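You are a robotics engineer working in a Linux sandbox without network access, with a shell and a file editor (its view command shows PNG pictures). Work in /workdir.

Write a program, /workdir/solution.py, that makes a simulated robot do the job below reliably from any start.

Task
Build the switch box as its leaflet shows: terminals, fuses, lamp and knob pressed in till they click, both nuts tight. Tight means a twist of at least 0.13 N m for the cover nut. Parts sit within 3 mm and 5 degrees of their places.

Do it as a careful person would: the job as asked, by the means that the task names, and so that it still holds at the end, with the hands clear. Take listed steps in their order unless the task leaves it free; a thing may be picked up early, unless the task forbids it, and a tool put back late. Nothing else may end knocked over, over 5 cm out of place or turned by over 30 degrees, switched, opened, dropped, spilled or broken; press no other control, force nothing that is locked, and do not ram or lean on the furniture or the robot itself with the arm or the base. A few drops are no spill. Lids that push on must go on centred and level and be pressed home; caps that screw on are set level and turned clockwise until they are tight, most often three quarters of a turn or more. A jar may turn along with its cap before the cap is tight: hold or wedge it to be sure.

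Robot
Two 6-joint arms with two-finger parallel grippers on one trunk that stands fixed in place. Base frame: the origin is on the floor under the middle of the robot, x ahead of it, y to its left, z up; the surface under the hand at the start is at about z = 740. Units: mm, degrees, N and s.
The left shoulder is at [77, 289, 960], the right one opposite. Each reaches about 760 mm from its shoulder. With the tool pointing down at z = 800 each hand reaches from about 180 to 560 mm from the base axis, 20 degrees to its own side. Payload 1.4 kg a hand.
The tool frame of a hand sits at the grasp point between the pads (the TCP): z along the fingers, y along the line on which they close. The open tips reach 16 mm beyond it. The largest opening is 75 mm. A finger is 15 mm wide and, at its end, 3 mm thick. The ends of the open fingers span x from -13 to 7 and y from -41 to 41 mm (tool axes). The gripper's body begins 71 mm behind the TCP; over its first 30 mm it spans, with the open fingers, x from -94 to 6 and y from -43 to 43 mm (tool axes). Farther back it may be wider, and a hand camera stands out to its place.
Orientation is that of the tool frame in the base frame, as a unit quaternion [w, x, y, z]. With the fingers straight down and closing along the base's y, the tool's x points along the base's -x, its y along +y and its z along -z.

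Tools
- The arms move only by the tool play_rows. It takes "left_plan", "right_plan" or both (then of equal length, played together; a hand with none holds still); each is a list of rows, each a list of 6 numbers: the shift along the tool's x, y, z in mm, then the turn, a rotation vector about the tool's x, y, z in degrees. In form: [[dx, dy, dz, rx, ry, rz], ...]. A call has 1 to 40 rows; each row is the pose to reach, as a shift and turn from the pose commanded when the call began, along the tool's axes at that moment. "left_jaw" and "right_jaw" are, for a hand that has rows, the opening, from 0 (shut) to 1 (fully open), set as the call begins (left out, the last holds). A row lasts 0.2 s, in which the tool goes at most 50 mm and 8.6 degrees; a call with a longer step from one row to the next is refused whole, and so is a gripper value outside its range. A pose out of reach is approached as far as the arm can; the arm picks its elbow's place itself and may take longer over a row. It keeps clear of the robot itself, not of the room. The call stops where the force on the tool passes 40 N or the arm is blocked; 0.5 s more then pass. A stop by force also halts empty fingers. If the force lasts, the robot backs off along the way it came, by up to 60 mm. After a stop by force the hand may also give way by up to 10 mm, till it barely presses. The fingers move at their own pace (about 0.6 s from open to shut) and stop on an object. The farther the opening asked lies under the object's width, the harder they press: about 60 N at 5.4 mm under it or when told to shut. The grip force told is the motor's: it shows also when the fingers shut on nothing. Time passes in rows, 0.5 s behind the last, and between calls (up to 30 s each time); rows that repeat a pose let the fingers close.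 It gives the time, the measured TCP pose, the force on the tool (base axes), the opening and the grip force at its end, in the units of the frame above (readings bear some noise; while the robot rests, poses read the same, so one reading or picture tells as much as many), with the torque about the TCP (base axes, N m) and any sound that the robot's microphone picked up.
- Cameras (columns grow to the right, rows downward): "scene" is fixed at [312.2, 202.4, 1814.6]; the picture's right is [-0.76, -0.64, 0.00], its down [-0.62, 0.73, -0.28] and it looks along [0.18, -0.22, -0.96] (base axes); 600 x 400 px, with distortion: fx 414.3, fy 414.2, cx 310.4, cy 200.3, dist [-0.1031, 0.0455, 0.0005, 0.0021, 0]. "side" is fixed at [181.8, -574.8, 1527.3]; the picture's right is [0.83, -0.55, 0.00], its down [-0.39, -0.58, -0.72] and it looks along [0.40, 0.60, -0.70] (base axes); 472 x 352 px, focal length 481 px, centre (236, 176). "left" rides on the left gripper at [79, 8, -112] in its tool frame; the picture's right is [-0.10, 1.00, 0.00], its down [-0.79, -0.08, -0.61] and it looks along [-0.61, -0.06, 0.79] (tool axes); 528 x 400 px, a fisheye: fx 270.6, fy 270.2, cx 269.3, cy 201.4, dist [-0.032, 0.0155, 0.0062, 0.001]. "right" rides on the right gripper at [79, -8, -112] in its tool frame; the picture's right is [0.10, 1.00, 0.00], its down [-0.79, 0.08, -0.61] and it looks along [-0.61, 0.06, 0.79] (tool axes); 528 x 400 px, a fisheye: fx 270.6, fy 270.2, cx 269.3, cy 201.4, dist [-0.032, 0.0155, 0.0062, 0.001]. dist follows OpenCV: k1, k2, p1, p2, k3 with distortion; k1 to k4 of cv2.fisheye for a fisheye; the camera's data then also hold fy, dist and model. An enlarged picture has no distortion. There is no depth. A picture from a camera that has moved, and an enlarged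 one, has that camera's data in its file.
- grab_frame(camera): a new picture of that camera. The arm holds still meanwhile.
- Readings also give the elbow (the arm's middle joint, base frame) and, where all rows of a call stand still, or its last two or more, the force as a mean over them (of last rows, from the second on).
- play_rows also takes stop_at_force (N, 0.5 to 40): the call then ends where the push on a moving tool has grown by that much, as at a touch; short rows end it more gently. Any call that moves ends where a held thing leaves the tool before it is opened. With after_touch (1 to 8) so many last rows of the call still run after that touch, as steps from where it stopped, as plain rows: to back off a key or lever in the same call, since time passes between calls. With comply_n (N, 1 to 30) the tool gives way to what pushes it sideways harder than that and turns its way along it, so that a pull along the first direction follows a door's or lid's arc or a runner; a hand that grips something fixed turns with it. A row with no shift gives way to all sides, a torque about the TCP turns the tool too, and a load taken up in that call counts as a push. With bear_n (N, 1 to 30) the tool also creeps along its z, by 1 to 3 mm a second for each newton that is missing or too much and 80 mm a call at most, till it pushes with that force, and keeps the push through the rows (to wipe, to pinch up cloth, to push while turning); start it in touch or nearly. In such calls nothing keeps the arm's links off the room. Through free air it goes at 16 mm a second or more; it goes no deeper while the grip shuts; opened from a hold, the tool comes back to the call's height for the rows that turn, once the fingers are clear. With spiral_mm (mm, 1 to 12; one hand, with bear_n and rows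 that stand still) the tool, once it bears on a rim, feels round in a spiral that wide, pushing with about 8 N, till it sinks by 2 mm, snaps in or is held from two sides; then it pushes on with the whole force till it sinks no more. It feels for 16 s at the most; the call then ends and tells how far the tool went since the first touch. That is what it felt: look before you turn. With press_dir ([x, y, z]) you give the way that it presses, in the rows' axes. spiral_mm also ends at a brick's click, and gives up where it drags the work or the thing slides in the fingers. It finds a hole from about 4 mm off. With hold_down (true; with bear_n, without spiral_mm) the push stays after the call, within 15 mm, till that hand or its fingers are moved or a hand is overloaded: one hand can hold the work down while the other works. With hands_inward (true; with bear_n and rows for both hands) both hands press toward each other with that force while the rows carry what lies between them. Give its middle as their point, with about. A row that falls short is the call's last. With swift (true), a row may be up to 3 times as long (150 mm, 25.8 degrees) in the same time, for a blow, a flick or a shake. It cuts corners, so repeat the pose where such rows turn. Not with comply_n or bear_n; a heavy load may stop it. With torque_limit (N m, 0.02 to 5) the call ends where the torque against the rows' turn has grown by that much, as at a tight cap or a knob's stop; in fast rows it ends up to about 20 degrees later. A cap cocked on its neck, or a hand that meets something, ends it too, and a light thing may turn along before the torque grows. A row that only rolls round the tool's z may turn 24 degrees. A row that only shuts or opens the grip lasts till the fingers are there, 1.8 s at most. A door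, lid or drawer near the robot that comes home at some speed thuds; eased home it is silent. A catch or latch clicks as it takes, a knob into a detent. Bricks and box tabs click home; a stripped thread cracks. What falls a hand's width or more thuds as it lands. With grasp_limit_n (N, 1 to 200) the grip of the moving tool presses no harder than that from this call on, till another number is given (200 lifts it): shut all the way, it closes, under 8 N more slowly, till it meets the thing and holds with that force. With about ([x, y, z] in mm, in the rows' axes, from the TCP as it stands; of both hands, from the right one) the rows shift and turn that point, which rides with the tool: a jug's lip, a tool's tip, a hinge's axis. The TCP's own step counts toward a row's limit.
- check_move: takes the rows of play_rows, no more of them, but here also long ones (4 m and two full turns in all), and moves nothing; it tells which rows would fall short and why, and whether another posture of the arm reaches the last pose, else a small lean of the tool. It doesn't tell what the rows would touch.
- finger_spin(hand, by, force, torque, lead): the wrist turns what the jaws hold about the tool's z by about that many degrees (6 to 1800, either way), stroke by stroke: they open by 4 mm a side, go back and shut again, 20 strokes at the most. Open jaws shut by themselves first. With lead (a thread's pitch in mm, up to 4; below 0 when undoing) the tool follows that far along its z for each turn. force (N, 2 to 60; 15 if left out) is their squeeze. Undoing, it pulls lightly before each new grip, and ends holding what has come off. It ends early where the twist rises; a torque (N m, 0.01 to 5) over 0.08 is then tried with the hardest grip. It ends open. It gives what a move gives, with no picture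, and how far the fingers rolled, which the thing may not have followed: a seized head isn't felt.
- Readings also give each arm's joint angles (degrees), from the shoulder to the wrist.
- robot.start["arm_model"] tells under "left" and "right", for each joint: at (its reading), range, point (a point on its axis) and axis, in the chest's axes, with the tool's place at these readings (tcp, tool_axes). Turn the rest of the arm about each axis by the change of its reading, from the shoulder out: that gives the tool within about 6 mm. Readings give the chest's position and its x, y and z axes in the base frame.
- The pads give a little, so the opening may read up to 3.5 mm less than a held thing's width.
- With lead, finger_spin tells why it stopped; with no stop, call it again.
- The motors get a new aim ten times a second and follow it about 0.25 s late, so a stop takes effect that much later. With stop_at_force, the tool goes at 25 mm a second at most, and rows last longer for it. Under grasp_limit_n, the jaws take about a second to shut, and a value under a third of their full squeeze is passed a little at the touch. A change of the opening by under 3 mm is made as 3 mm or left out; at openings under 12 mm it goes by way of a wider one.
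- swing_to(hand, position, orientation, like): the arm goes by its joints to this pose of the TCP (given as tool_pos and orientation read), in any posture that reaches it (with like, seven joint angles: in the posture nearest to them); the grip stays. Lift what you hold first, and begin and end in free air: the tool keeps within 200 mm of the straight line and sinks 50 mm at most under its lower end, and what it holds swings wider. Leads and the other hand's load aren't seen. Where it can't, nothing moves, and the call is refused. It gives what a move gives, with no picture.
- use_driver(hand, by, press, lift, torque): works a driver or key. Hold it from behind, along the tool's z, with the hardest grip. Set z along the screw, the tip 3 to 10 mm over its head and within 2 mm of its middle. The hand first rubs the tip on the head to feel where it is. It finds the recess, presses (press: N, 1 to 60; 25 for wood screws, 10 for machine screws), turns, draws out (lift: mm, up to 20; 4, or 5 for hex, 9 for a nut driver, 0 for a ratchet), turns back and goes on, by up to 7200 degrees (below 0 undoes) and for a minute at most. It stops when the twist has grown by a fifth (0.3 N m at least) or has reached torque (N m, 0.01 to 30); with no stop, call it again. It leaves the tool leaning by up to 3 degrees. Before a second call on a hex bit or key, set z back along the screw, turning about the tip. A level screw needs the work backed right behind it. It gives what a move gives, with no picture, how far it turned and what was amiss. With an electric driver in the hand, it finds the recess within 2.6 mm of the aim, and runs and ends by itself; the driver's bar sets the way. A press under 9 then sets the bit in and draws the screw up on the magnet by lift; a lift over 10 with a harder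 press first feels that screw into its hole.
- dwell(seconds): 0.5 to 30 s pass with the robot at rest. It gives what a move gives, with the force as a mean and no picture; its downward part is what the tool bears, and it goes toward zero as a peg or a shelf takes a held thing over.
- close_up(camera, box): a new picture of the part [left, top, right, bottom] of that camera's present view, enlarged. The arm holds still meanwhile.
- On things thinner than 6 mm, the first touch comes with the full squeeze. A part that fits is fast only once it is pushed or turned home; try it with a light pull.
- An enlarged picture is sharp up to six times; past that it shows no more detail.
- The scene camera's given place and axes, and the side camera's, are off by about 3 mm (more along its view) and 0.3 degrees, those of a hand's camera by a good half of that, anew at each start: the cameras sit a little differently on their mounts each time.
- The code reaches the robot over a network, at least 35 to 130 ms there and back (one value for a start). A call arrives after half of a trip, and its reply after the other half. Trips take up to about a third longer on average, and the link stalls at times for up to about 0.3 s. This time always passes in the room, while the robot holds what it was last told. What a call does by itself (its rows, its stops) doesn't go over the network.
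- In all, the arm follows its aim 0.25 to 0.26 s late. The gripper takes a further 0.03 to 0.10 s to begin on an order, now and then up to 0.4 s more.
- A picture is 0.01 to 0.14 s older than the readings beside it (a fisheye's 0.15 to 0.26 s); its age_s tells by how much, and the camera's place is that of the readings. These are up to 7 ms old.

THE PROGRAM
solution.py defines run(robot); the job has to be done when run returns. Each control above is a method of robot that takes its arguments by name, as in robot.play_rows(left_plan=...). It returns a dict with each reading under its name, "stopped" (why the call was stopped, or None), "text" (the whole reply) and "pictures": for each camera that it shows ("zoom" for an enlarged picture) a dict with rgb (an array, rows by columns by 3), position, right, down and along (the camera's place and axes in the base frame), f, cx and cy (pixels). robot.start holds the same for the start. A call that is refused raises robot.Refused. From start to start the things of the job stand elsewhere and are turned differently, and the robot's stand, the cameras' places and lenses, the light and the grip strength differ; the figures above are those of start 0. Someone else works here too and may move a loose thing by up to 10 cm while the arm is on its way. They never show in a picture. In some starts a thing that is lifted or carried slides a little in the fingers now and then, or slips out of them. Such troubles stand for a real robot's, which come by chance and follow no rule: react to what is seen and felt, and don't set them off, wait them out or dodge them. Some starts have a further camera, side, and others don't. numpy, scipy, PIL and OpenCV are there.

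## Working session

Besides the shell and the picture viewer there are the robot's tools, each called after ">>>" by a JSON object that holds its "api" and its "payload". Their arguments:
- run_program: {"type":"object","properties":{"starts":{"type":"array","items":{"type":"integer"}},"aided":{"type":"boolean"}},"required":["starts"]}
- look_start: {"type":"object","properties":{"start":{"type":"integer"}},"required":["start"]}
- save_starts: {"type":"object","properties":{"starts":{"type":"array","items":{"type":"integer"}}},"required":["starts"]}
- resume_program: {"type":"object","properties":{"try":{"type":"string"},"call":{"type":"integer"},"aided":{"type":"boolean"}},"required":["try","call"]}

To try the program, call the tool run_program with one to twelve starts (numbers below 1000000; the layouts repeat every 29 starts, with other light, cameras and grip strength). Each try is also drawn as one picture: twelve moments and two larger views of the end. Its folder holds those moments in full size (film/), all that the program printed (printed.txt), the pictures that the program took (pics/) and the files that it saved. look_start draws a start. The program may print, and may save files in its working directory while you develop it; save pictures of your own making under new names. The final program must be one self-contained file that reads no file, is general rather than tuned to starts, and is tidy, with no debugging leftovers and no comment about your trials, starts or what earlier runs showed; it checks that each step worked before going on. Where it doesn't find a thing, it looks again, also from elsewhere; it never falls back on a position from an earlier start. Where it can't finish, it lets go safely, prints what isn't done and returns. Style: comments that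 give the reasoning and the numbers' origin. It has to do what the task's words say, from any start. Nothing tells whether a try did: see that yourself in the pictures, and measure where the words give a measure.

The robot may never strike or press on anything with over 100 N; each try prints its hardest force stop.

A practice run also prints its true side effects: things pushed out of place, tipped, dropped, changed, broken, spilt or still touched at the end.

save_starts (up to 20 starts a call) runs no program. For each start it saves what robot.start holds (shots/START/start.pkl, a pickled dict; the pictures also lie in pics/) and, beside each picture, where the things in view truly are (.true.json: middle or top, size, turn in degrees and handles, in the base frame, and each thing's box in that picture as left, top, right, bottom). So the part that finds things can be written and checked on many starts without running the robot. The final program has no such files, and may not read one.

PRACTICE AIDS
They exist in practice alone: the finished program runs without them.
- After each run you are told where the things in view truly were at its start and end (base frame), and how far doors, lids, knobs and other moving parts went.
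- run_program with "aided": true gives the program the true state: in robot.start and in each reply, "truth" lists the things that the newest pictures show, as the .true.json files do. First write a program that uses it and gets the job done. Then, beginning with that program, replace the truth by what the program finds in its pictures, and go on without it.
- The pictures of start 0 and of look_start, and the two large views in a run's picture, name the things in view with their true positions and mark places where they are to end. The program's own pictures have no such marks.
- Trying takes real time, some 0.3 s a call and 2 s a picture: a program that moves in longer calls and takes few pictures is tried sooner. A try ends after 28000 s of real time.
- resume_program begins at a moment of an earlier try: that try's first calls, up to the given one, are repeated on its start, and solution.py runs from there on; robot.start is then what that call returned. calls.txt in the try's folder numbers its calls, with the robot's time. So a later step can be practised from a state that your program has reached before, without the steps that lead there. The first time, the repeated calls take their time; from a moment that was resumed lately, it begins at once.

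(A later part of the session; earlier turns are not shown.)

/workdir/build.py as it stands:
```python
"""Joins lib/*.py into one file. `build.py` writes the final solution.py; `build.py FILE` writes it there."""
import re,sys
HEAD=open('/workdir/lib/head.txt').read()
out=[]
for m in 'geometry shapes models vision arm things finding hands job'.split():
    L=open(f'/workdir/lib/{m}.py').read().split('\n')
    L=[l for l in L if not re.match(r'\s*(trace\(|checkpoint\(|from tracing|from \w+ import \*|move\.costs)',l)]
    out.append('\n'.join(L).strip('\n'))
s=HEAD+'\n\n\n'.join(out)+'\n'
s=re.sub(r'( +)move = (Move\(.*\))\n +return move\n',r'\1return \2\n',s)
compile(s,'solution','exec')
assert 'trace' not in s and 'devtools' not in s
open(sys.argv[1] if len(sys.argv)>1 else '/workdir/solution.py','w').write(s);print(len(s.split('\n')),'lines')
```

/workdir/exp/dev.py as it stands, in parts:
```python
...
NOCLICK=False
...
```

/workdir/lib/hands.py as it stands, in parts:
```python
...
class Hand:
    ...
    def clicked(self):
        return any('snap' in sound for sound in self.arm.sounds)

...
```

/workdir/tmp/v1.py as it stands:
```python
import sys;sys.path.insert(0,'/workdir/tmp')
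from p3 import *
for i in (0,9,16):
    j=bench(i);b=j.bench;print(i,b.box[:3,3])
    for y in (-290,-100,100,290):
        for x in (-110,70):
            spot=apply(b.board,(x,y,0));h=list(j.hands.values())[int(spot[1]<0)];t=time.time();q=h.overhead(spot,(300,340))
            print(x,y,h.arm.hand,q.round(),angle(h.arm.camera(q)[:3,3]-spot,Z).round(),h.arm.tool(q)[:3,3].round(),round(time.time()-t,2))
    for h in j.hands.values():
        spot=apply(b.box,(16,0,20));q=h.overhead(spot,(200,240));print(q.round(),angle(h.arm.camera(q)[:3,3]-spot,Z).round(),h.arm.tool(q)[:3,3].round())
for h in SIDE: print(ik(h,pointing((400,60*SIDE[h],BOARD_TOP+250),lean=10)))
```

```bash
cd /workdir; for r in runs/041*; do echo == $r; grep -e PLAN -e TROUBLE -e INSPECT -e "\] press" -e "backed" $r/trace.txt | sed 's/  */ /g; s/\[ /[/g' | cut -c1-170; done
```

```text
== runs/041_start62
[48 101s] PLAN green terminal 3.40 ['r w22 d1.5 CD0>BD0 (0.0,0.0)@-130,-70,7', 'r w40 d1.5 BD35>CD55 (0.0,0.9)'] 
[83 188s] press 2 [0.44 1.96 -1.28 -0.32 -0.17 -0.05] [-6.3 -2.9 3. ] [] 
[84 191s] press 3 [0.74 1.36 -0.92 -0.28 -0.13 -0.11] [-3.6 -2.5 4.4] [] 
[89 199s] INSPECT green terminal [0.14 -0.1 1.84 0.15 0.23 0.28] 0.86 
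[97 218s] press 8 [1.11 0.04 0.89 0.05 -0.23 0.14] [-2.6 0.1 9. ] [] 
[98 221s] press 14 [1.07 0.19 1.14 -0.06 -0.43 0.16] [-4.8 2.5 9.8] [] 
[99 226s] press 20 [0.6 0.32 1.06 -0.03 -0.35 0.15] [0.7 -0.7 13.4] [] 
[100 230s] press 25 [0.67 0.32 1.92 -0.14 -0.58 0.15] [-3.5 2.2 9.9] ['heard: snap'] 
[107 249s] INSPECT green terminal [-0.15 -0.19 0.54 0.16 0.12 0.41] 0.84 
[107 253s] PLAN blue terminal 3.85 ['r w40 d4.0 CD0>BD0 (0.0,0.0)@-130,-70,7', 'r w40 d1.5 BD35>CD55 (0.0,0.0)@-130,-70,14', 'l w40 d4.0 BD0>CD0 (0.0,0.2)'] 
[152 380s] press 3 [0.25 -0.57 -0.6 0.13 -0.74 -0.12] [5.1 -0.5 8.2] [] 
[157 391s] INSPECT blue terminal [-0.03 0.12 1.18 -0.23 -0.42 -0.47] 0.69 
[163 406s] press 8 [0.72 -0.53 0.99 -0.11 -0.04 -0.02] [-3.1 1.1 9.4] [] 
[164 409s] press 14 [0.64 -0.5 1.15 -0.11 -0.03 -0.03] [-1.4 0.2 11.5] [] 
[165 414s] press 20 [0.9 -0.6 2. -0.16 -0.15 -0.02] [-6.8 1.8 10. ] ['heard: snap'] 
[170 425s] INSPECT blue terminal [0.08 0.07 0.52 -0.21 -0.48 -0.43] 0.72 
[170 426s] PLAN grey terminal 3.48 ['r w40 d1.5 CD45>BD45 (0.6,0.0)@-130,-69,14', 'l w40 d1.5 CD25>CD25 (0.0,0.4)'] 
[205 515s] press 3 [-0.01 0.2 -0.97 -0.74 -0.21 -0.47] [0.5 -0.4 5.4] [] 
[210 523s] INSPECT grey terminal [-0.14 -0.07 1.35 0.35 -0.17 0.54] 0.52 
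[216 537s] press 8 [0.62 -0.04 -0.36 -0.09 -0.05 -0.08] [-0.2 0.1 9.2] [] 
[217 540s] press 14 [0.94 -0.12 1.26 -0.18 -0.26 -0.07] [-4. 1.3 10.3] ['heard: snap'] 
[222 550s] INSPECT grey terminal [0.61 -0.02 3.56 0.14 0.55 -0.51] 0.46 
[228 564s] press 8 [1.69 -0.63 0.4 -0.11 -0.44 -0.54] [-0.7 0.1 9. ] [] 
[229 567s] press 14 [1.69 -0.72 0.88 -0.12 -0.4 -0.45] [1.3 -0.3 12.6] [] 
[230 571s] press 20 [1.81 -0.76 0.92 -0.17 -0.48 -0.36] [-3.2 1.5 13.1] [] 
[231 575s] press 25 [1.87 -0.77 0.8 -0.19 -0.53 -0.35] [-5.5 0.9 10. ] [] 
[232 579s] press 30 BLOCKED [] 
[233 582s] press 8 [1.72 -0.97 1.35 -0.37 -0.78 -0.17] [1.6 -0.5 14.5] [] 
[234 585s] press 35 BLOCKED [] 
[240 597s] INSPECT grey terminal [0.08 -0.06 0.4 0.37 -0.22 0.63] 0.56 
[240 597s] PLAN fuse carrier 1.60 ['r w18 d1.5 CD35>CD35 (0.2,0.2)'] 
[263 658s] press 2 [0.29 -0.3 -7.58 0.49 0.78 -0.03] [-7.5 -6.1 2.1] [] 
[264 662s] press 7 [1.32 -0.29 -3.76 0.76 0.19 -0.12] [0.8 1.6 7.8] [] 
[265 665s] press 3 [0.64 -0.49 -4.45 0.71 0.32 -0.08] [-3.5 -1.9 6.4] [] 
[270 674s] INSPECT fuse carrier [0.2 0.01 5.08 -0.39 1.36 0.15] 0.87 
[278 688s] press 8 [-0.83 -0.02 -2.02 -0.07 -0.01 -0.15] [3.1 -1.3 11.5] [] 
[279 691s] press 14 [0. -0.25 2.71 -0.13 -0.19 -0.13] [-3.4 2.6 10.3] ['heard: snap'] 
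[286 707s] INSPECT fuse carrier [0.07 -0.17 -0.67 0.36 -0.03 0.06] 0.87 
[286 708s] PLAN fuse carrier 3.04 ['r w42 d1.5 CD45>BD45 (0.0,0.1)@36,-235,16', 'r w18 d1.5 CD30>CD30 (0.0,0.4)'] 
[322 805s] press 2 [0.17 -0.08 -7. -0.23 0.04 -0.02] [-6. -5.8 2.3] [] 
[323 809s] press 3 [0.07 0.25 -5. -0.16 0.03 0.02] [-5. -3.1 5.1] [] 
[328 817s] INSPECT fuse carrier [0.15 -0.21 5.95 0.35 0.29 0.03] 0.88 
[335 837s] press 8 [1.06 -1.04 -1.63 -0.13 -0.15 0.18] [-4.7 2. 10.1] [] 
[336 841s] press 14 [1.24 -1.16 3.15 -0.26 -0.34 0.19] [-2.6 1.4 11.5] ['heard: snap'] 
[343 860s] INSPECT fuse carrier [0.05 -0.19 -1. 0.32 -0.04 -0.12] 0.75 
[343 860s] PLAN cable grommet 1.13 ['l w13 d7.0 CD30>CD30 (0.0,0.1)'] 
[361 902s] press 2 [-0.29 -0.8 -21.24 0.5 0.06 -0.58] [-3.3 0.9 6.2] [] 
[363 908s] backed off 29.43 [0.1 0.5 -1.4] [] 
[368 919s] press 2 [0.55 -0.23 -20.7 0.46 0.33 -0.44] [-3.8 1.6 4.4] [] 
[370 925s] backed off 27.55 [0.1 -0.3 -2.3] [] 
[377 943s] press 5 [0.56 -0.56 1.61 0.17 -0.28 0.33] [-1. 0.4 7.1] [] 
[382 952s] INSPECT cable grommet [-0.12 0.51 -0.6 -0.41 0.11 -0.36] 0.85 
[382 952s] PLAN cable grommet 1.07 ['l w13 d10.0 CD25>CD25 (0.0,0.1)'] 
[398 986s] press 5 [1.09 -1.01 1.29 0.02 -0.28 -0.35] [-2.1 0.8 6.9] [] 
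[403 994s] INSPECT cable grommet [-0.08 0.37 -0.66 -0.31 -0.09 0.41] 0.75 
[403 994s] PLAN cover panel 1.07 ['l w60 d10.0 CD25>CD25 (0.0,0.1)'] 
[425 1037s] press 5 [0.29 -0.74 0.6 0.05 -0.31 0.04] [-0.5 -0.9 4.2] [] 
[430 1045s] INSPECT cover panel [0.09 0.07 -0.21 -0.07 0.37 -0.21] 0.97 
[430 1046s] PLAN cover nut 1.10 ['l w21 d4.0 CD10>CD10 (0.0,0.0)'] 
[445 1087s] press 2 [-0.18 0.62 -13.65 0.13 0.82 -0.11] [-7.2 2.9 3. ] [] 
[447 1093s] backed off 19.87 [-2.6 0.7 -0.3] [] 
[455 1110s] press 2 [0.8 -0.25 -13.25 -0.11 0.45 0.31] [-8.2 2. 3.3] [] 
[457 1115s] backed off 16.88 [-4.8 0.6 -0.4] [] 
[462 1129s] press 2 [0.46 -0.11 -13.74 0.16 -0.45 0.81] [2.7 -0.1 6.4] [] 
[464 1135s] backed off 16.28 [7.4 -1.4 -0.7] [] 
[472 1157s] press 5 [1.01 -0.54 -4.83 0.18 -0.21 -0.25] [4.7 0.1 12. ] [] 
[475 1165s] PLAN turning l w21 d4.0 CD10>CD10 (0.0,0.0) 
[477 1168s] INSPECT cover nut [-0.31 0.13 5.37 -0.06 -0.16 0. ] 0.56 
[477 1168s] PLAN cover nut 2.59 ['l w21 d1.5 BD33>CD60 (0.8,0.6)'] 
[500 1223s] press 2 [0.18 0.03 -9.55 -0.25 -0.04 0.29] [0.9 0.2 2.7] [] 
[502 1232s] press 5 [0.59 -0.68 -3.54 -0.29 -0.18 0.19] [-2.1 0.8 9.4] [] 
[505 1242s] PLAN turning r w21 d1.5 CD30>CD30 (0.0,0.4) 
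[510 1254s] INSPECT cover nut [-0.05 0.1 5.79 -0.05 -0.02 -0. ] 0.61 
[510 1257s] PLAN fluted knob 1.25 ['l w27 d1.5 CD25>CD25 (0.0,0.1)'] 
[531 1305s] press 3 [1.13 -1.11 -0.23 -0.46 -0.72 -0.27] [-1.7 0.3 5.3] [] 
[536 1313s] INSPECT fluted knob [-0.34 0.2 0.59 0.04 -0.05 -0. ] 0.69 
[542 1325s] press 8 [-0.29 -0.44 1.13 -0.07 -0.05 -0.72] [-0.3 -0.3 9.3] [] 
[543 1329s] press 14 [-0.24 -0.46 1.33 -0.08 -0.08 -0.63] [-0.9 0.1 11.4] [] 
[544 1333s] press 20 [0.01 -0.73 2.33 -0.03 0.05 -0.53] [0.9 -1.7 11.1] [] 
[545 1338s] press 25 [-0.03 -0.44 2.53 -0.07 -0.17 -0.41] [-1.1 -0.6 11. ] ['heard: snap'] 
[550 1348s] INSPECT fluted knob [-0.53 0.12 -0.59 0.09 0.01 0. ] 0.88 
[550 1348s] PLAN pilot lamp 1.18 ['r w18 d4.0 BD25>BD25 (0.0,0.1)'] 
[572 1396s] press 3 [1.02 0.2 -0.93 0.32 -0.05 -0.15] [-1.1 -0.2 5.5] [] 
[577 1406s] INSPECT pilot lamp [-0.14 0.41 -0.05 0.07 0.11 0. ] 0.89 
[585 1424s] press 8 [-0.6 -0.42 1.3 0.01 -0.05 -0.67] [-2. 1.1 10.4] [] 
[586 1428s] press 14 [-0.68 -0.38 2.03 -0. -0.05 -0.58] [-1.3 0.3 11.1] ['heard: snap'] 
[593 1445s] INSPECT pilot lamp [-0.13 0.08 -0.88 0.11 0.1 0. ] 0.91 
== runs/041_start67
[45 95s] PLAN green terminal 2.66 ['r w40 d1.5 BD35>CD55 (0.7,0.8)'] 
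[64 139s] press 3 [1.33 0.63 -0.45 -0.03 0.31 -0.04] [-4.4 -1. 4.8] [] 
[69 148s] INSPECT green terminal [0.12 -0.06 1.68 -0.17 -0.05 0.16] 0.80 
[75 167s] press 8 [0.16 -0.96 1.6 -0.4 -0.2 -0. ] [0.1 -0.4 9.5] [] 
[76 171s] press 14 [0.53 -0.43 1.9 -0.29 -0.26 0.02] [-3.5 -3. 10. ] [] 
[77 176s] press 20 [0.11 -0.7 1.84 -0.28 -0.18 -0.07] [-1.3 -1. 11.9] [] 
[78 182s] press 25 [-0.4 -0.11 2.84 0.07 -0.17 0.08] [-0.6 1.1 10.6] ['heard: snap'] 
[83 194s] INSPECT green terminal [-0.13 -0.22 0.51 -0.11 0.09 0.23] 0.80 
[83 199s] PLAN blue terminal 3.88 ['r w40 d4.0 CD0>BD0 (0.0,0.0)@-131,-69,7', 'r w40 d1.5 BD35>CD55 (0.0,0.0)@-131,-69,14', 'l w40 d1.5 CD40>CD40 (0.0,0.2)'] 
[130 324s] press 3 [1.11 -0.34 -0.78 -0.66 0.08 -0.06] [-6.5 1.8 5.1] [] 
[135 332s] INSPECT blue terminal [-0.2 -0.21 1.69 0.38 -0.21 -0.14] 0.78 
[141 346s] press 8 [1.17 0.7 -0.18 0.36 -0.33 0.14] [-1.4 0.1 9.1] [] 
[142 350s] press 14 [1.1 0.83 0.11 0.34 -0.33 0.14] [-3.5 2.4 9.9] [] 
[143 354s] press 20 [0.73 0.38 1.18 0.16 -0.3 0.14] [-1.6 0.2 11.9] ['heard: snap'] 
[148 367s] INSPECT blue terminal [0.07 -0.09 0.62 0.4 -0.27 -0.04] 0.75 
[148 367s] PLAN grey terminal inf [] 
[148 368s] PLAN shove grey terminal right [645.5 -372.74 760.61] [547.5 -372.74 760.61] [0.61 -0.08 -0.79] [0.13 0.99 0. ] 
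[155 393s] TROUBLE grey terminal the grey terminal had to be shoved into the open 
[171 427s] PLAN grey terminal 4.53 ['r w40 d4.0 CD5>CD5 (0.0,0.0)@-130,-70,7', 'r w40 d1.5 BD35>CD55 (0.0,0.0)@-130,-70,14', 'l w40 d1.5 CD25>CD25 (0.0,0.8)'] 
[217 557s] press 3 [0.67 -0.02 -0.01 -0.29 -0.19 0.21] [-0.4 -0.1 5.9] [] 
[222 565s] INSPECT grey terminal [0.2 -0.08 1.76 0.47 -0.1 0.83] 0.54 
[228 578s] press 8 [0.27 0.94 0.04 0.35 -0.25 0.61] [-3.5 2.6 10.2] [] 
[229 582s] press 14 [0.47 0.48 1.15 0.16 -0.4 0.58] [-2.8 2.1 11.1] ['heard: snap'] 
[234 593s] INSPECT grey terminal [-0.1 -0.13 0.31 0.3 -0.24 1.19] 0.54 
[234 595s] PLAN fuse carrier 3.36 ['r w42 d1.5 CD40>CD40 (0.2,0.0)@-130,-290,9', 'r w42 d1.5 BD35>CD55 (0.0,0.7)'] 
[273 697s] press 2 [0.07 0.57 -7.49 -0.05 -0.03 -0.15] [0.1 -0.2 2. ] [] 
[274 700s] press 7 [0.92 1.62 -2.71 0.27 -0.55 0.25] [2.3 -0.2 8.4] [] 
[275 703s] press 3 [0.54 1.1 -3.28 0.08 -0.34 0.14] [-2.5 -1.2 6.1] [] 
[280 711s] INSPECT fuse carrier [0.43 -0.38 5.63 0.73 -0.26 -0.18] 0.86 
[285 725s] press 8 [0.83 -0.26 -1.52 -0.13 -0.41 0.03] [0.1 -0.4 9.4] [] 
[286 730s] press 14 [-0.06 -0.62 2.31 -0.22 -0.19 0.05] [-0.6 -0.8 10.1] ['heard: snap'] 
[291 743s] INSPECT fuse carrier [0.31 -0.22 -0.41 0.12 0.47 -1.25] 0.73 
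[291 746s] PLAN fuse carrier 3.98 ['r w42 d4.0 BD0>BD0 (0.0,0.0)@-132,-69,9', 'r w42 d4.0 BD35>CD55 (0.0,0.2)@33,-175,16', 'r w42 d1.5 CD25>CD25 (0.0,0.1)'] 
[341 870s] press 3 [0.13 -0.54 -4.23 0.51 -0.15 -0.5 ] [1.8 1. 5.3] [] 
[346 878s] INSPECT fuse carrier [0.21 -0.19 4.64 0.01 0.1 0.2 ] 0.82 
[352 893s] press 8 [1.45 -0.25 -2.3 -0.5 -0.42 0.43] [-1.8 -0.7 9.4] [] 
[353 897s] press 14 [1.1 -0.32 2.64 -0.37 -0.55 0.24] [0.4 1.6 11. ] ['heard: snap'] 
[358 911s] INSPECT fuse carrier [0.33 0.38 -0.15 -0.09 0.01 0.07] 0.80 
[358 911s] PLAN cable grommet 1.03 ['l w13 d10.0 CD15>CD15 (0.0,0.0)'] 
[375 951s] press 2 [0.05 0.15 -21.02 0.54 -0.3 0.37] [-2.1 1.1 4. ] [] 
[377 957s] backed off 26.38 [3.6 -2. -0.7] [] 
[381 965s] press 2 [0.49 0.47 -21.04 -0.06 0.15 0.16] [-3.6 2.4 3.9] [] 
[383 970s] backed off 25.57 [2. 0. -2.5] [] 
[389 983s] press 5 [0.81 -0.43 1.42 -0.19 -0.2 0.31] [-2.1 1.7 6.8] [] 
[394 992s] INSPECT cable grommet [-0.19 -0.06 -0.69 -0.29 0.09 -0.34] 0.88 
[394 992s] PLAN cable grommet 1.17 ['r w13 d10.0 CD40>CD40 (0.0,0.1)'] 
[416 1045s] press 5 [2.2 -0.17 2.43 -0.01 -0.16 0.05] [-3.2 -1.3 7.3] [] 
[421 1052s] INSPECT cable grommet [-0.03 0.49 -0.24 -0.15 0.06 -0. ] 0.85 
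[421 1052s] PLAN cover panel 1.13 ['l w60 d10.0 CD35>CD35 (0.0,0.1)'] 
[442 1100s] press 5 [0.57 0.78 0.88 -0.03 -0.13 0.18] [-3.1 2. 3.8] [] 
[447 1111s] INSPECT cover panel [0.26 -0.31 -0.36 -0.13 -0.22 0.3 ] 0.86 
[447 1112s] PLAN cover nut 1.34 ['l w21 d4.0 CD20>CD20 (0.0,0.3)'] 
[461 1154s] press 5 [0.85 -0.75 -4.19 -0.19 -0.34 -0.32] [2.8 -1.1 11.8] [] 
[464 1165s] PLAN turning l w21 d1.5 CD25>CD25 (0.0,0.2) 
[467 1169s] INSPECT cover nut [0.14 0.2 5.4 -0.23 0.07 0. ] 0.57 
[467 1170s] PLAN cover nut 1.12 ['r w21 d4.0 CD15>CD15 (0.0,0.0)'] 
[485 1224s] press 5 [0.5 0.35 -3.98 0.01 -0.55 0.42] [3.3 1.5 11.6] [] 
[488 1233s] PLAN turning r w21 d4.0 CD15>CD15 (0.0,0.0) 
[491 1237s] INSPECT cover nut [0.41 0.07 5.26 -0.01 0.26 0. ] 0.52 
[491 1239s] PLAN fluted knob 1.24 ['r w27 d1.5 CD25>CD25 (0.0,0.1)'] 
[508 1277s] press 2 [-0.04 0.21 -9.72 -0.23 -0.06 0.39] [-1.4 -1. 5.5] [] 
[509 1281s] press 7 [0.67 0.47 -8.15 -0.16 -0.26 0.37] [-4. -2.5 8.3] [] 
[511 1287s] backed off 11.84 [0.3 -0.2 -0.6] [] 
[516 1299s] press 2 [0.4 -0.2 -9.18 -0.2 -0. 0.65] [-4.6 -2.2 3. ] [] 
[517 1303s] press 7 [1.04 -0.3 -7.47 -0.17 -0.24 0.51] [-4.2 -2.7 8.6] [] 
[519 1310s] backed off 10.66 [1.7 0.4 -1.3] [] 
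[526 1327s] press 2 [-0.54 -0.79 -4.78 -0.06 -0.73 -0.59] [1.8 0.4 1.9] [] 
[527 1332s] press 3 [-0.43 -0.96 0.05 -0.04 -0.51 -0.53] [1.3 2.4 7.5] [] 
[532 1340s] INSPECT fluted knob [0.05 0.16 -0.28 0.17 0. -0. ] 0.73 
[539 1358s] press 8 [0.8 -1.55 1.9 -0.16 -0.32 0.01] [-4.4 4. 9.1] [] 
[540 1362s] press 14 [0.74 -1.48 1.87 -0.25 -0.48 0.01] [-4.2 4.3 9.2] [] 
[541 1367s] press 20 [0.6 -1.4 2. -0.23 -0.43 0.01] [1.3 -0.4 12.7] [] 
[542 1372s] press 25 [0.64 -1.7 3.02 -0.36 -0.54 -0. ] [-3.7 2.6 10.3] ['heard: snap'] 
[549 1390s] INSPECT fluted knob [0.25 0.16 -1.66 0.12 0.09 0. ] 0.76 
[549 1390s] PLAN pilot lamp 1.08 ['r w18 d4.0 BD0>BD0 (0.0,0.0)'] 
[569 1436s] press 3 [-0.12 1.06 0.22 0.15 -0.11 0.07] [-0.4 -0.3 5.3] [] 
[574 1444s] INSPECT pilot lamp [-0.09 -0.4 1.44 0.26 0.12 -0. ] 0.66 
[580 1456s] press 8 [-0.03 1.4 1.27 0.16 -0.27 0.21] [-5.4 -2. 7.7] [] 
[581 1460s] press 14 [-0.29 1.17 1.13 0.12 -0.25 0.21] [-0.8 1.1 11.7] [] 
[582 1465s] press 20 [-0.88 0.78 1.7 0.01 -0.11 0.21] [0. -0.6 10.4] ['heard: snap'] 
[587 1474s] INSPECT pilot lamp [-0.06 -0.4 -0.64 0.06 -0.07 -0. ] 0.74 
```

```bash
cd /workdir; python3 build.py
```

```text
2356 lines
```

>>> {"api": "run_program", "payload": {"starts": [50,67]}}

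```text
start 50: the program ran to its end; ended at 1369 s after 663 calls; force stops 0; side effects: none; picture: runs/042_start50/film.png
truly, at the start (base frame, mm): cable grommet middle [665.0, 57.0, 765.0], turned 166.0 degrees; cable grommet middle [393.0, 119.0, 765.0], turned 66.0 degrees; cover panel middle [606.0, 295.0, 776.0], turned -90.0 degrees; grey terminal middle [348.0, -215.0, 755.0], turned -180.0 degrees; blue terminal middle [617.0, -170.0, 759.0], turned 178.0 degrees; green terminal middle [378.0, -109.0, 759.0], turned 73.0 degrees; fuse carrier middle [534.0, -75.0, 761.0], turned -66.0 degrees; cover nut middle [396.0, 373.0, 759.0], turned -57.0 degrees; fuse carrier middle [536.0, -164.0, 768.0], turned 84.0 degrees; cover nut middle [432.0, -103.0, 759.0], turned 155.0 degrees; pilot lamp middle [556.0, -225.0, 768.0], turned 90.0 degrees; fluted knob middle [480.0, -110.0, 760.0], turned -133.0 degrees; switch box middle [521.0, 70.0, 781.0], turned -90.0 degrees; assembly board middle [521.0, 70.0, 752.0], turned -90.0 degrees
truly, at the end (base frame, mm): cable grommet middle [493.0, -21.0, 781.0], turned 91.0 degrees; cable grommet middle [491.0, 160.0, 781.0], turned 91.0 degrees; cover panel middle [522.0, 69.0, 806.0], turned -89.0 degrees; grey terminal middle [538.0, 120.0, 771.0], turned -89.0 degrees; blue terminal middle [538.0, 103.0, 771.0], turned -89.0 degrees; green terminal middle [538.0, 86.0, 771.0], turned -88.0 degrees; fuse carrier middle [538.0, 54.0, 774.0], turned -89.0 degrees; cover nut middle [521.0, 146.0, 803.0], turned 9.0 degrees; fuse carrier middle [538.0, 24.0, 774.0], turned 91.0 degrees; cover nut middle [524.0, -6.0, 803.0], turned 78.0 degrees; pilot lamp middle [486.0, 28.0, 796.0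], turned 76.0 degrees; fluted knob middle [486.0, 109.0, 804.0], turned 167.0 degrees; ear defenders middle [100.0, -800.0, 1001.0], turned 170.0 degrees; safety goggles middle [-100.0, -700.0, 997.0], turned -170.0 degrees; top tool cabinet drawer middle [-100.0, -667.0, 872.0], slid to 0.0 (shut 0.0, open 375.0); folded work shirt middle [490.0, 596.0, 769.0], turned -89.0 degrees
truly, parts that move: top tool cabinet drawer slides from 0 (shut) to 375 (open) mm: 0 at the start, 0 to 0 on the way, 0 at the end
The switch box is built.

start 67: the program ran to its end; ended at 1264 s after 642 calls; force stops 0; side effects: none; picture: runs/042_start67/film.png
truly, at the start (base frame, mm): cable grommet middle [415.0, 149.0, 765.0], turned -90.0 degrees; cable grommet middle [406.0, -5.0, 765.0], turned -62.0 degrees; cover panel middle [606.0, 195.0, 776.0], turned -90.0 degrees; grey terminal middle [615.0, -375.0, 747.0], turned 91.0 degrees; blue terminal middle [370.0, -255.0, 759.0], turned -180.0 degrees; green terminal middle [434.0, -237.0, 759.0], turned -60.0 degrees; fuse carrier middle [330.0, -172.0, 749.0], turned 23.0 degrees; cover nut middle [474.0, 294.0, 759.0], turned -53.0 degrees; fuse carrier middle [551.0, -233.0, 761.0], turned -80.0 degrees; cover nut middle [371.0, -180.0, 759.0], turned 99.0 degrees; pilot lamp middle [556.0, -325.0, 768.0], turned 90.0 degrees; fluted knob middle [617.0, -223.0, 760.0], turned 87.0 degrees; switch box middle [521.0, -30.0, 781.0], turned -90.0 degrees; assembly board middle [521.0, -30.0, 752.0], turned -90.0 degrees
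truly, at the end (base frame, mm): cable grommet middle [485.0, -122.0, 781.0], turned -90.0 degrees; cable grommet middle [485.0, 58.0, 781.0], turned -90.0 degrees; cover panel middle [514.0, -33.0, 806.0], turned -90.0 degrees; grey terminal middle [531.0, 18.0, 771.0], turned 90.0 degrees; blue terminal middle [531.0, 1.0, 771.0], turned 90.0 degrees; green terminal middle [531.0, -16.0, 771.0], turned -90.0 degrees; fuse carrier middle [530.0, -78.0, 774.0], turned -90.0 degrees; cover nut middle [515.0, 44.0, 803.0], turned 11.0 degrees; fuse carrier middle [530.0, -48.0, 774.0], turned -90.0 degrees; cover nut middle [515.0, -108.0, 803.0], turned 31.0 degrees; pilot lamp middle [478.0, -73.0, 796.0], turned -76.0 degrees; fluted knob middle [479.0, 8.0, 804.0], turned 101.0 degrees; folded work shirt middle [490.0, 496.0, 769.0], turned -89.0 degrees; ear defenders middle [100.0, -900.0, 1001.0], turned 170.0 degrees; folded work shirt middle [507.0, 501.0, 749.0], turned -91.0 degrees; safety goggles middle [-100.0, -800.0, 997.0], turned -170.0 degrees
grey terminal: the grey terminal had to be shoved into the open
The switch box is built.
```

```bash
cd /workdir; mkdir -p good; cp solution.py good/v1.py; cp -r lib good/lib_v1; cp exp/dev.py solution.py
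```

```text
(no output)
```

>>> {"api": "run_program", "payload": {"starts": [116,118,119,121,122,124,127,128,130]}}

```text
start 116: the program ran to its end; ended at 1364 s after 683 calls; force stops 0; side effects: none; picture: runs/043_start116/film.png
truly, at the start (base frame, mm): cable grommet middle [409.0, 169.0, 765.0], turned -68.0 degrees; cable grommet middle [422.0, -48.0, 765.0], turned 11.0 degrees; cover panel middle [606.0, 295.0, 776.0], turned -90.0 degrees; grey terminal middle [641.0, -250.0, 759.0], turned -117.0 degrees; blue terminal middle [438.0, -164.0, 759.0], turned 101.0 degrees; green terminal middle [379.0, -141.0, 759.0], turned 58.0 degrees; fuse carrier middle [516.0, -104.0, 761.0], turned 165.0 degrees; cover nut middle [464.0, 378.0, 759.0], turned -103.0 degrees; fuse carrier middle [520.0, -161.0, 761.0], turned -3.0 degrees; cover nut middle [327.0, -132.0, 747.0], turned 103.0 degrees; pilot lamp middle [556.0, -225.0, 768.0], turned 90.0 degrees; fluted knob middle [614.0, -142.0, 760.0], turned 142.0 degrees; switch box middle [521.0, 70.0, 781.0], turned -90.0 degrees; assembly board middle [521.0, 70.0, 752.0], turned -90.0 degrees
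truly, at the end (base frame, mm): cable grommet middle [490.0, 161.0, 781.0], turned -90.0 degrees; cable grommet middle [488.0, -20.0, 781.0], turned -90.0 degrees; cover panel middle [519.0, 71.0, 806.0], turned -91.0 degrees; grey terminal middle [535.0, 120.0, 771.0], turned 90.0 degrees; blue terminal middle [535.0, 103.0, 771.0], turned 89.0 degrees; green terminal middle [535.0, 86.0, 771.0], turned 89.0 degrees; fuse carrier middle [534.0, 54.0, 774.0], turned -91.0 degrees; cover nut middle [519.0, 146.0, 803.0], turned -47.0 degrees; fuse carrier middle [534.0, 24.0, 774.0], turned -91.0 degrees; cover nut middle [518.0, -6.0, 803.0], turned -170.0 degrees; pilot lamp middle [482.0, 31.0, 796.0], turned 112.0 degrees; fluted knob middle [483.0, 110.0, 804.0], turned 157.0 degrees; ear defenders middle [100.0, -800.0, 1001.0], turned 170.0 degrees; safety goggles middle [-100.0, -700.0, 997.0], turned -170.0 degrees; top tool cabinet drawer middle [-100.0, -667.0, 872.0], slid to 0.0 (shut 0.0, open 375.0); folded work shirt middle [490.0, 596.0, 769.0], turned -89.0 degrees
truly, parts that move: top tool cabinet drawer slides from 0 (shut) to 375 (open) mm: 0 at the start, 0 to 0 on the way, 0 at the end
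green terminal: the green terminal does not sit in the fingers as it should
The switch box is built.

start 118: the program ran to its end; ended at 1320 s after 769 calls; force stops 0; side effects: none; picture: runs/043_start118/film.png
truly, at the start (base frame, mm): cable grommet middle [394.0, -19.0, 765.0], turned 154.0 degrees; cable grommet middle [345.0, -109.0, 758.0], turned -95.0 degrees; cover panel middle [606.0, 145.0, 776.0], turned -90.0 degrees; grey terminal middle [421.0, -334.0, 759.0], turned 127.0 degrees; blue terminal middle [480.0, -244.0, 759.0], turned -5.0 degrees; green terminal middle [396.0, -263.0, 759.0], turned -87.0 degrees; fuse carrier middle [538.0, -283.0, 761.0], turned 79.0 degrees; cover nut middle [431.0, 230.0, 759.0], turned 105.0 degrees; fuse carrier middle [604.0, -318.0, 761.0], turned -141.0 degrees; cover nut middle [491.0, -315.0, 759.0], turned 90.0 degrees; pilot lamp middle [556.0, -375.0, 768.0], turned 90.0 degrees; fluted knob middle [362.0, -302.0, 760.0], turned 64.0 degrees; switch box middle [521.0, -80.0, 781.0], turned -90.0 degrees; assembly board middle [521.0, -80.0, 752.0], turned -90.0 degrees
truly, at the end (base frame, mm): cable grommet middle [394.0, -19.0, 765.0], turned 154.0 degrees; cable grommet middle [345.0, -109.0, 758.0], turned -94.0 degrees; cover panel middle [606.0, 145.0, 776.0], turned -90.0 degrees; grey terminal middle [531.0, -30.0, 778.0], turned -89.0 degrees; blue terminal middle [534.0, -48.0, 771.0], turned 91.0 degrees; green terminal middle [534.0, -65.0, 771.0], turned -88.0 degrees; fuse carrier middle [538.0, -283.0, 761.0], turned 78.0 degrees; cover nut middle [431.0, 230.0, 759.0], turned 105.0 degrees; fuse carrier middle [604.0, -318.0, 761.0], turned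 -141.0 degrees; cover nut middle [491.0, -315.0, 759.0], turned 90.0 degrees; pilot lamp middle [556.0, -375.0, 768.0], turned 90.0 degrees; fluted knob middle [362.0, -302.0, 760.0], turned 64.0 degrees; folded work shirt middle [490.0, 446.0, 769.0], turned -89.0 degrees; folded work shirt middle [507.0, 451.0, 749.0], turned -91.0 degrees
grey terminal: the grey terminal does not go in
grey terminal: the grey terminal is not on its seat
grey terminal: no grey terminal is to be seen
grey terminal: no grey terminal is to be seen
grey terminal: no grey terminal is to be seen
grey terminal: no grey terminal is to be seen
grey terminal: no grey terminal is to be seen
grey terminal: no grey terminal is to be seen
grey terminal: no grey terminal is to be seen
grey terminal: the grey terminal is not where it was
grey terminal: no grey terminal is to be seen
grey terminal: no grey terminal is to be seen
Not done: grey terminal, fuse carrier, fuse carrier, cable grommet, cable grommet, cover panel, cover nut, cover nut, fluted knob, pilot lamp

start 119: the program ran to its end; ended at 1155 s after 600 calls; force stops 0; side effects: none; picture: runs/043_start119/film.png
truly, at the start (base frame, mm): cable grommet middle [471.0, 172.0, 765.0], turned -2.0 degrees; cable grommet middle [565.0, -158.0, 765.0], turned -100.0 degrees; cover panel middle [606.0, 195.0, 776.0], turned -90.0 degrees; grey terminal middle [487.0, -350.0, 759.0], turned -125.0 degrees; blue terminal middle [354.0, -269.0, 756.0], turned -180.0 degrees; green terminal middle [366.0, -182.0, 759.0], turned 146.0 degrees; fuse carrier middle [610.0, -203.0, 761.0], turned 141.0 degrees; cover nut middle [432.0, 271.0, 759.0], turned 7.0 degrees; fuse carrier middle [556.0, -265.0, 768.0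], turned -90.0 degrees; cover nut middle [468.0, -200.0, 759.0], turned 168.0 degrees; pilot lamp middle [556.0, -325.0, 768.0], turned 90.0 degrees; fluted knob middle [437.0, -247.0, 760.0], turned 0.0 degrees; switch box middle [521.0, -30.0, 781.0], turned -90.0 degrees; assembly board middle [521.0, -30.0, 752.0], turned -90.0 degrees
truly, at the end (base frame, mm): cable grommet middle [489.0, 61.0, 781.0], turned 89.0 degrees; cable grommet middle [488.0, -119.0, 781.0], turned -90.0 degrees; cover panel middle [518.0, -29.0, 806.0], turned -91.0 degrees; grey terminal middle [535.0, 21.0, 771.0], turned 89.0 degrees; blue terminal middle [535.0, 4.0, 771.0], turned 89.0 degrees; green terminal middle [535.0, -13.0, 771.0], turned -90.0 degrees; fuse carrier middle [534.0, -45.0, 774.0], turned -91.0 degrees; cover nut middle [520.0, 47.0, 803.0], turned 70.0 degrees; fuse carrier middle [534.0, -75.0, 774.0], turned -91.0 degrees; cover nut middle [518.0, -105.0, 803.0], turned -162.0 degrees; pilot lamp middle [482.0, -69.0, 796.0], turned 112.0 degrees; fluted knob middle [483.0, 11.0, 804.0], turned 180.0 degrees; folded work shirt middle [490.0, 496.0, 769.0], turned -89.0 degrees; ear defenders middle [100.0, -900.0, 1001.0], turned 170.0 degrees; folded work shirt middle [507.0, 501.0, 749.0], turned -91.0 degrees; safety goggles middle [-100.0, -800.0, 997.0], turned -170.0 degrees
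The switch box is built.

start 121: the program ran to its end; ended at 1238 s after 583 calls; force stops 0; side effects: none; picture: runs/043_start121/film.png
truly, at the start (base frame, mm): cable grommet middle [409.0, -7.0, 765.0], turned -76.0 degrees; cable grommet middle [440.0, 126.0, 765.0], turned 72.0 degrees; cover panel middle [606.0, 195.0, 776.0], turned -90.0 degrees; grey terminal middle [647.0, -292.0, 759.0], turned 33.0 degrees; blue terminal middle [421.0, -270.0, 766.0], turned -90.0 degrees; green terminal middle [448.0, -197.0, 759.0], turned 89.0 degrees; fuse carrier middle [559.0, -173.0, 761.0], turned -89.0 degrees; cover nut middle [407.0, 285.0, 759.0], turned -71.0 degrees; fuse carrier middle [556.0, -265.0, 768.0], turned -90.0 degrees; cover nut middle [343.0, -273.0, 747.0], turned -23.0 degrees; pilot lamp middle [556.0, -325.0, 768.0], turned 90.0 degrees; fluted knob middle [479.0, -266.0, 760.0], turned 68.0 degrees; folded work shirt middle [490.0, 496.0, 769.0], turned -89.0 degrees; folded work shirt middle [507.0, 501.0, 749.0], turned -91.0 degrees; switch box middle [521.0, -30.0, 781.0], turned -90.0 degrees; assembly board middle [521.0, -30.0, 752.0], turned -90.0 degrees
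truly, at the end (base frame, mm): cable grommet middle [488.0, -120.0, 781.0], turned -91.0 degrees; cable grommet middle [490.0, 61.0, 781.0], turned 89.0 degrees; cover panel middle [519.0, -30.0, 806.0], turned -91.0 degrees; grey terminal middle [536.0, 20.0, 771.0], turned 89.0 degrees; blue terminal middle [536.0, 3.0, 771.0], turned 89.0 degrees; green terminal middle [536.0, -14.0, 771.0], turned -91.0 degrees; fuse carrier middle [534.0, -46.0, 774.0], turned -91.0 degrees; cover nut middle [520.0, 46.0, 803.0], turned 165.0 degrees; fuse carrier middle [534.0, -76.0, 774.0], turned -91.0 degrees; cover nut middle [518.0, -106.0, 803.0], turned 0.0 degrees; pilot lamp middle [482.0, -69.0, 796.0], turned 118.0 degrees; fluted knob middle [484.0, 11.0, 804.0], turned -112.0 degrees; folded work shirt middle [490.0, 496.0, 769.0], turned -89.0 degrees; ear defenders middle [100.0, -900.0, 1001.0], turned 170.0 degrees; folded work shirt middle [507.0, 501.0, 749.0], turned -91.0 degrees; safety goggles middle [-100.0, -800.0, 997.0], turned -170.0 degrees
The switch box is built.

start 122: the program ran to its end; ended at 1331 s after 677 calls; force stops 0; side effects: none; picture: runs/043_start122/film.png
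truly, at the start (base frame, mm): cable grommet middle [346.0, 192.0, 758.0], turned 78.0 degrees; cable grommet middle [405.0, 42.0, 765.0], turned -13.0 degrees; cover panel middle [606.0, 345.0, 776.0], turned -90.0 degrees; grey terminal middle [652.0, -164.0, 759.0], turned 35.0 degrees; blue terminal middle [421.0, -120.0, 766.0], turned -90.0 degrees; green terminal middle [397.0, -58.0, 759.0], turned 12.0 degrees; fuse carrier middle [556.0, -55.0, 768.0], turned -90.0 degrees; cover nut middle [491.0, 405.0, 759.0], turned 90.0 degrees; fuse carrier middle [341.0, -119.0, 755.0], turned -168.0 degrees; cover nut middle [499.0, -122.0, 759.0], turned 52.0 degrees; pilot lamp middle [556.0, -175.0, 768.0], turned 90.0 degrees; fluted knob middle [618.0, -87.0, 760.0], turned 63.0 degrees; switch box middle [521.0, 120.0, 781.0], turned -90.0 degrees; assembly board middle [521.0, 120.0, 752.0], turned -90.0 degrees
truly, at the end (base frame, mm): cable grommet middle [492.0, 208.0, 781.0], turned -89.0 degrees; cable grommet middle [495.0, 28.0, 781.0], turned 91.0 degrees; cover panel middle [524.0, 118.0, 806.0], turned -89.0 degrees; grey terminal middle [539.0, 169.0, 771.0], turned 91.0 degrees; blue terminal middle [539.0, 152.0, 771.0], turned -89.0 degrees; green terminal middle [539.0, 135.0, 771.0], turned 91.0 degrees; fuse carrier middle [540.0, 103.0, 774.0], turned -89.0 degrees; cover nut middle [522.0, 194.0, 803.0], turned 112.0 degrees; fuse carrier middle [540.0, 73.0, 774.0], turned -89.0 degrees; cover nut middle [525.0, 42.0, 803.0], turned 42.0 degrees; pilot lamp middle [489.0, 77.0, 796.0], turned 45.0 degrees; fluted knob middle [487.0, 158.0, 804.0], turned 49.0 degrees; ear defenders middle [100.0, -750.0, 1001.0], turned 170.0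 degrees; safety goggles middle [-100.0, -650.0, 997.0], turned -170.0 degrees; top tool cabinet drawer middle [-100.0, -617.0, 872.0], slid to 0.0 (shut 0.0, open 375.0); second tool cabinet drawer middle [-100.0, -617.0, 779.0], slid to 0.0 (shut 0.0, open 375.0)
truly, parts that move: top tool cabinet drawer slides from 0 (shut) to 375 (open) mm: 0 at the start, 0 to 0 on the way, 0 at the end; second tool cabinet drawer slides from 0 (shut) to 375 (open) mm: 0 at the start, 0 to 0 on the way, 0 at the end
The switch box is built.

start 124: the program ran to its end; ended at 1469 s after 748 calls; force stops 0; side effects: none; picture: runs/043_start124/film.png
truly, at the start (base frame, mm): cable grommet middle [383.0, 231.0, 765.0], turned 41.0 degrees; cable grommet middle [634.0, 95.0, 765.0], turned -50.0 degrees; cover panel middle [606.0, 245.0, 776.0], turned -90.0 degrees; grey terminal middle [626.0, -233.0, 759.0], turned -145.0 degrees; blue terminal middle [511.0, -126.0, 759.0], turned -61.0 degrees; green terminal middle [328.0, -192.0, 747.0], turned -4.0 degrees; fuse carrier middle [373.0, -182.0, 761.0], turned -177.0 degrees; cover nut middle [451.0, 281.0, 759.0], turned 18.0 degrees; fuse carrier middle [556.0, -215.0, 768.0], turned -90.0 degrees; cover nut middle [417.0, -132.0, 759.0], turned -164.0 degrees; pilot lamp middle [556.0, -275.0, 768.0], turned 90.0 degrees; fluted knob middle [329.0, -138.0, 748.0], turned -111.0 degrees; switch box middle [521.0, 20.0, 781.0], turned -90.0 degrees; assembly board middle [521.0, 20.0, 752.0], turned -90.0 degrees
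truly, at the end (base frame, mm): cable grommet middle [491.0, -70.0, 781.0], turned 90.0 degrees; cable grommet middle [490.0, 110.0, 781.0], turned -90.0 degrees; cover panel middle [521.0, 19.0, 806.0], turned -90.0 degrees; grey terminal middle [536.0, 70.0, 771.0], turned 90.0 degrees; blue terminal middle [536.0, 53.0, 771.0], turned 90.0 degrees; green terminal middle [537.0, 36.0, 771.0], turned 90.0 degrees; fuse carrier middle [536.0, -26.0, 774.0], turned -90.0 degrees; cover nut middle [520.0, 96.0, 803.0], turned 91.0 degrees; fuse carrier middle [536.0, 4.0, 774.0], turned -90.0 degrees; cover nut middle [521.0, -56.0, 803.0], turned 171.0 degrees; pilot lamp middle [484.0, -21.0, 796.0], turned 113.0 degrees; fluted knob middle [484.0, 60.0, 804.0], turned -83.0 degrees; ear defenders middle [100.0, -850.0, 1001.0], turned 170.0 degrees; safety goggles middle [-100.0, -750.0, 997.0], turned -170.0 degrees; folded work shirt middle [490.0, 546.0, 769.0], turned -89.0 degrees; folded work shirt middle [507.0, 551.0, 749.0], turned -91.0 degrees
truly, parts that move: top tool cabinet drawer slides from 0 (shut) to 375 (open) mm: 0 at the start, 0 to 0 on the way, 0 at the end
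cable grommet: the cable grommet is not where it was
cable grommet: the cable grommet does not go in
The switch box is built.

start 127: the program ran to its end; ended at 1255 s after 644 calls; force stops 0; side effects: none; picture: runs/043_start127/film.png
truly, at the start (base frame, mm): cable grommet middle [345.0, 150.0, 753.0], turned 118.0 degrees; cable grommet middle [661.0, -8.0, 765.0], turned -64.0 degrees; cover panel middle [606.0, 345.0, 776.0], turned -90.0 degrees; grey terminal middle [485.0, -151.0, 759.0], turned 29.0 degrees; blue terminal middle [421.0, -120.0, 766.0], turned -90.0 degrees; green terminal middle [507.0, -25.0, 759.0], turned -178.0 degrees; fuse carrier middle [567.0, -88.0, 761.0], turned -82.0 degrees; cover nut middle [447.0, 395.0, 759.0], turned -27.0 degrees; fuse carrier middle [327.0, -57.0, 749.0], turned -67.0 degrees; cover nut middle [429.0, -63.0, 759.0], turned -45.0 degrees; pilot lamp middle [556.0, -175.0, 768.0], turned 90.0 degrees; fluted knob middle [362.0, -111.0, 760.0], turned -46.0 degrees; switch box middle [521.0, 120.0, 781.0], turned -90.0 degrees; assembly board middle [521.0, 120.0, 752.0], turned -90.0 degrees
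truly, at the end (base frame, mm): cable grommet middle [491.0, 213.0, 781.0], turned 99.0 degrees; cable grommet middle [518.0, 35.0, 781.0], turned -82.0 degrees; cover panel middle [534.0, 128.0, 806.0], turned -81.0 degrees; grey terminal middle [542.0, 180.0, 771.0], turned -81.0 degrees; blue terminal middle [545.0, 163.0, 771.0], turned -81.0 degrees; green terminal middle [548.0, 147.0, 771.0], turned -80.0 degrees; fuse carrier middle [553.0, 115.0, 774.0], turned -81.0 degrees; cover nut middle [523.0, 204.0, 803.0], turned 51.0 degrees; fuse carrier middle [557.0, 85.0, 774.0], turned -81.0 degrees; cover nut middle [546.0, 53.0, 803.0], turned -47.0 degrees; pilot lamp middle [504.0, 83.0, 796.0], turned 54.0 degrees; fluted knob middle [493.0, 162.0, 804.0], turned -52.0 degrees; ear defenders middle [100.0, -750.0, 1001.0], turned 170.0 degrees; safety goggles middle [-100.0, -650.0, 997.0], turned -170.0 degrees; top tool cabinet drawer middle [-100.0, -617.0, 872.0], slid to 0.0 (shut 0.0, open 375.0); second tool cabinet drawer middle [-100.0, -617.0, 779.0], slid to 0.0 (shut 0.0, open 375.0)
truly, parts that move: top tool cabinet drawer slides from 0 (shut) to 375 (open) mm: 0 at the start, 0 to 0 on the way, 0 at the end; second tool cabinet drawer slides from 0 (shut) to 375 (open) mm: 0 at the start, 0 to 0 on the way, 0 at the end
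cover nut: the fingers miss the nut
The switch box is built.

start 128: the program ran to its end; ended at 1873 s after 1013 calls; force stops 0; side effects: none; picture: runs/043_start128/film.png
truly, at the start (base frame, mm): cable grommet middle [634.0, -111.0, 765.0], turned 175.0 degrees; cable grommet middle [344.0, -28.0, 758.0], turned -91.0 degrees; cover panel middle [606.0, 145.0, 776.0], turned -90.0 degrees; grey terminal middle [611.0, -376.0, 759.0], turned 9.0 degrees; blue terminal middle [498.0, -232.0, 759.0], turned 37.0 degrees; green terminal middle [422.0, -228.0, 759.0], turned 179.0 degrees; fuse carrier middle [556.0, -255.0, 768.0], turned -90.0 degrees; cover nut middle [487.0, 184.0, 759.0], turned 156.0 degrees; fuse carrier middle [556.0, -315.0, 768.0], turned -90.0 degrees; cover nut middle [439.0, -281.0, 759.0], turned -163.0 degrees; pilot lamp middle [556.0, -375.0, 768.0], turned 90.0 degrees; fluted knob middle [351.0, -277.0, 754.0], turned -164.0 degrees; switch box middle [521.0, -80.0, 781.0], turned -90.0 degrees; assembly board middle [521.0, -80.0, 752.0], turned -90.0 degrees
truly, at the end (base frame, mm): cable grommet middle [490.0, -166.0, 781.0], turned 90.0 degrees; cable grommet middle [491.0, 15.0, 781.0], turned 90.0 degrees; cover panel middle [521.0, -76.0, 806.0], turned -91.0 degrees; grey terminal middle [537.0, -26.0, 771.0], turned -90.0 degrees; blue terminal middle [537.0, -43.0, 771.0], turned 90.0 degrees; green terminal middle [537.0, -60.0, 771.0], turned -90.0 degrees; fuse carrier middle [536.0, -92.0, 774.0], turned -90.0 degrees; cover nut middle [521.0, 0.0, 803.0], turned 97.0 degrees; fuse carrier middle [536.0, -122.0, 774.0], turned -90.0 degrees; cover nut middle [520.0, -152.0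, 803.0], turned -160.0 degrees; pilot lamp middle [556.0, -375.0, 768.0], turned 90.0 degrees; fluted knob middle [485.0, -35.0, 804.0], turned -16.0 degrees; folded work shirt middle [490.0, 446.0, 769.0], turned -89.0 degrees; folded work shirt middle [507.0, 451.0, 749.0], turned -91.0 degrees
grey terminal: the grey terminal has slid too far in the fingers
cover nut: the cover nut does not go in
Not done: fluted knob, pilot lamp

start 130: the program ran to its end; ended at 1238 s after 613 calls; force stops 0; side effects: none; picture: runs/043_start130/film.png
truly, at the start (base frame, mm): cable grommet middle [503.0, 244.0, 765.0], turned -134.0 degrees; cable grommet middle [628.0, 103.0, 765.0], turned 74.0 degrees; cover panel middle [606.0, 345.0, 776.0], turned -90.0 degrees; grey terminal middle [356.0, -196.0, 757.0], turned 180.0 degrees; blue terminal middle [409.0, -110.0, 759.0], turned -42.0 degrees; green terminal middle [335.0, -20.0, 747.0], turned 24.0 degrees; fuse carrier middle [556.0, -55.0, 768.0], turned -90.0 degrees; cover nut middle [462.0, 432.0, 759.0], turned 172.0 degrees; fuse carrier middle [619.0, -116.0, 761.0], turned 162.0 degrees; cover nut middle [436.0, -38.0, 759.0], turned 100.0 degrees; pilot lamp middle [556.0, -175.0, 768.0], turned 90.0 degrees; fluted knob middle [461.0, -86.0, 760.0], turned 12.0 degrees; switch box middle [521.0, 120.0, 781.0], turned -90.0 degrees; assembly board middle [521.0, 120.0, 752.0], turned -90.0 degrees
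truly, at the end (base frame, mm): cable grommet middle [492.0, 206.0, 781.0], turned -87.0 degrees; cable grommet middle [498.0, 26.0, 781.0], turned 92.0 degrees; cover panel middle [524.0, 117.0, 806.0], turned -88.0 degrees; grey terminal middle [539.0, 168.0, 771.0], turned 92.0 degrees; blue terminal middle [540.0, 151.0, 771.0], turned 92.0 degrees; green terminal middle [540.0, 134.0, 771.0], turned -87.0 degrees; fuse carrier middle [541.0, 102.0, 774.0], turned -88.0 degrees; cover nut middle [522.0, 194.0, 803.0], turned 176.0 degrees; fuse carrier middle [543.0, 72.0, 774.0], turned -88.0 degrees; cover nut middle [528.0, 42.0, 803.0], turned 167.0 degrees; pilot lamp middle [490.0, 75.0, 796.0], turned 63.0 degrees; fluted knob middle [487.0, 156.0, 804.0], turned 150.0 degrees; ear defenders middle [100.0, -750.0, 1001.0], turned 170.0 degrees; safety goggles middle [-100.0, -650.0, 997.0], turned -170.0 degrees; top tool cabinet drawer middle [-100.0, -617.0, 872.0], slid to 0.0 (shut 0.0, open 375.0); second tool cabinet drawer middle [-100.0, -617.0, 779.0], slid to 0.0 (shut 0.0, open 375.0)
truly, parts that move: top tool cabinet drawer slides from 0 (shut) to 375 (open) mm: 0 at the start, 0 to 0 on the way, 0 at the end; second tool cabinet drawer slides from 0 (shut) to 375 (open) mm: 0 at the start, 0 to 0 on the way, 0 at the end
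The switch box is built.
```

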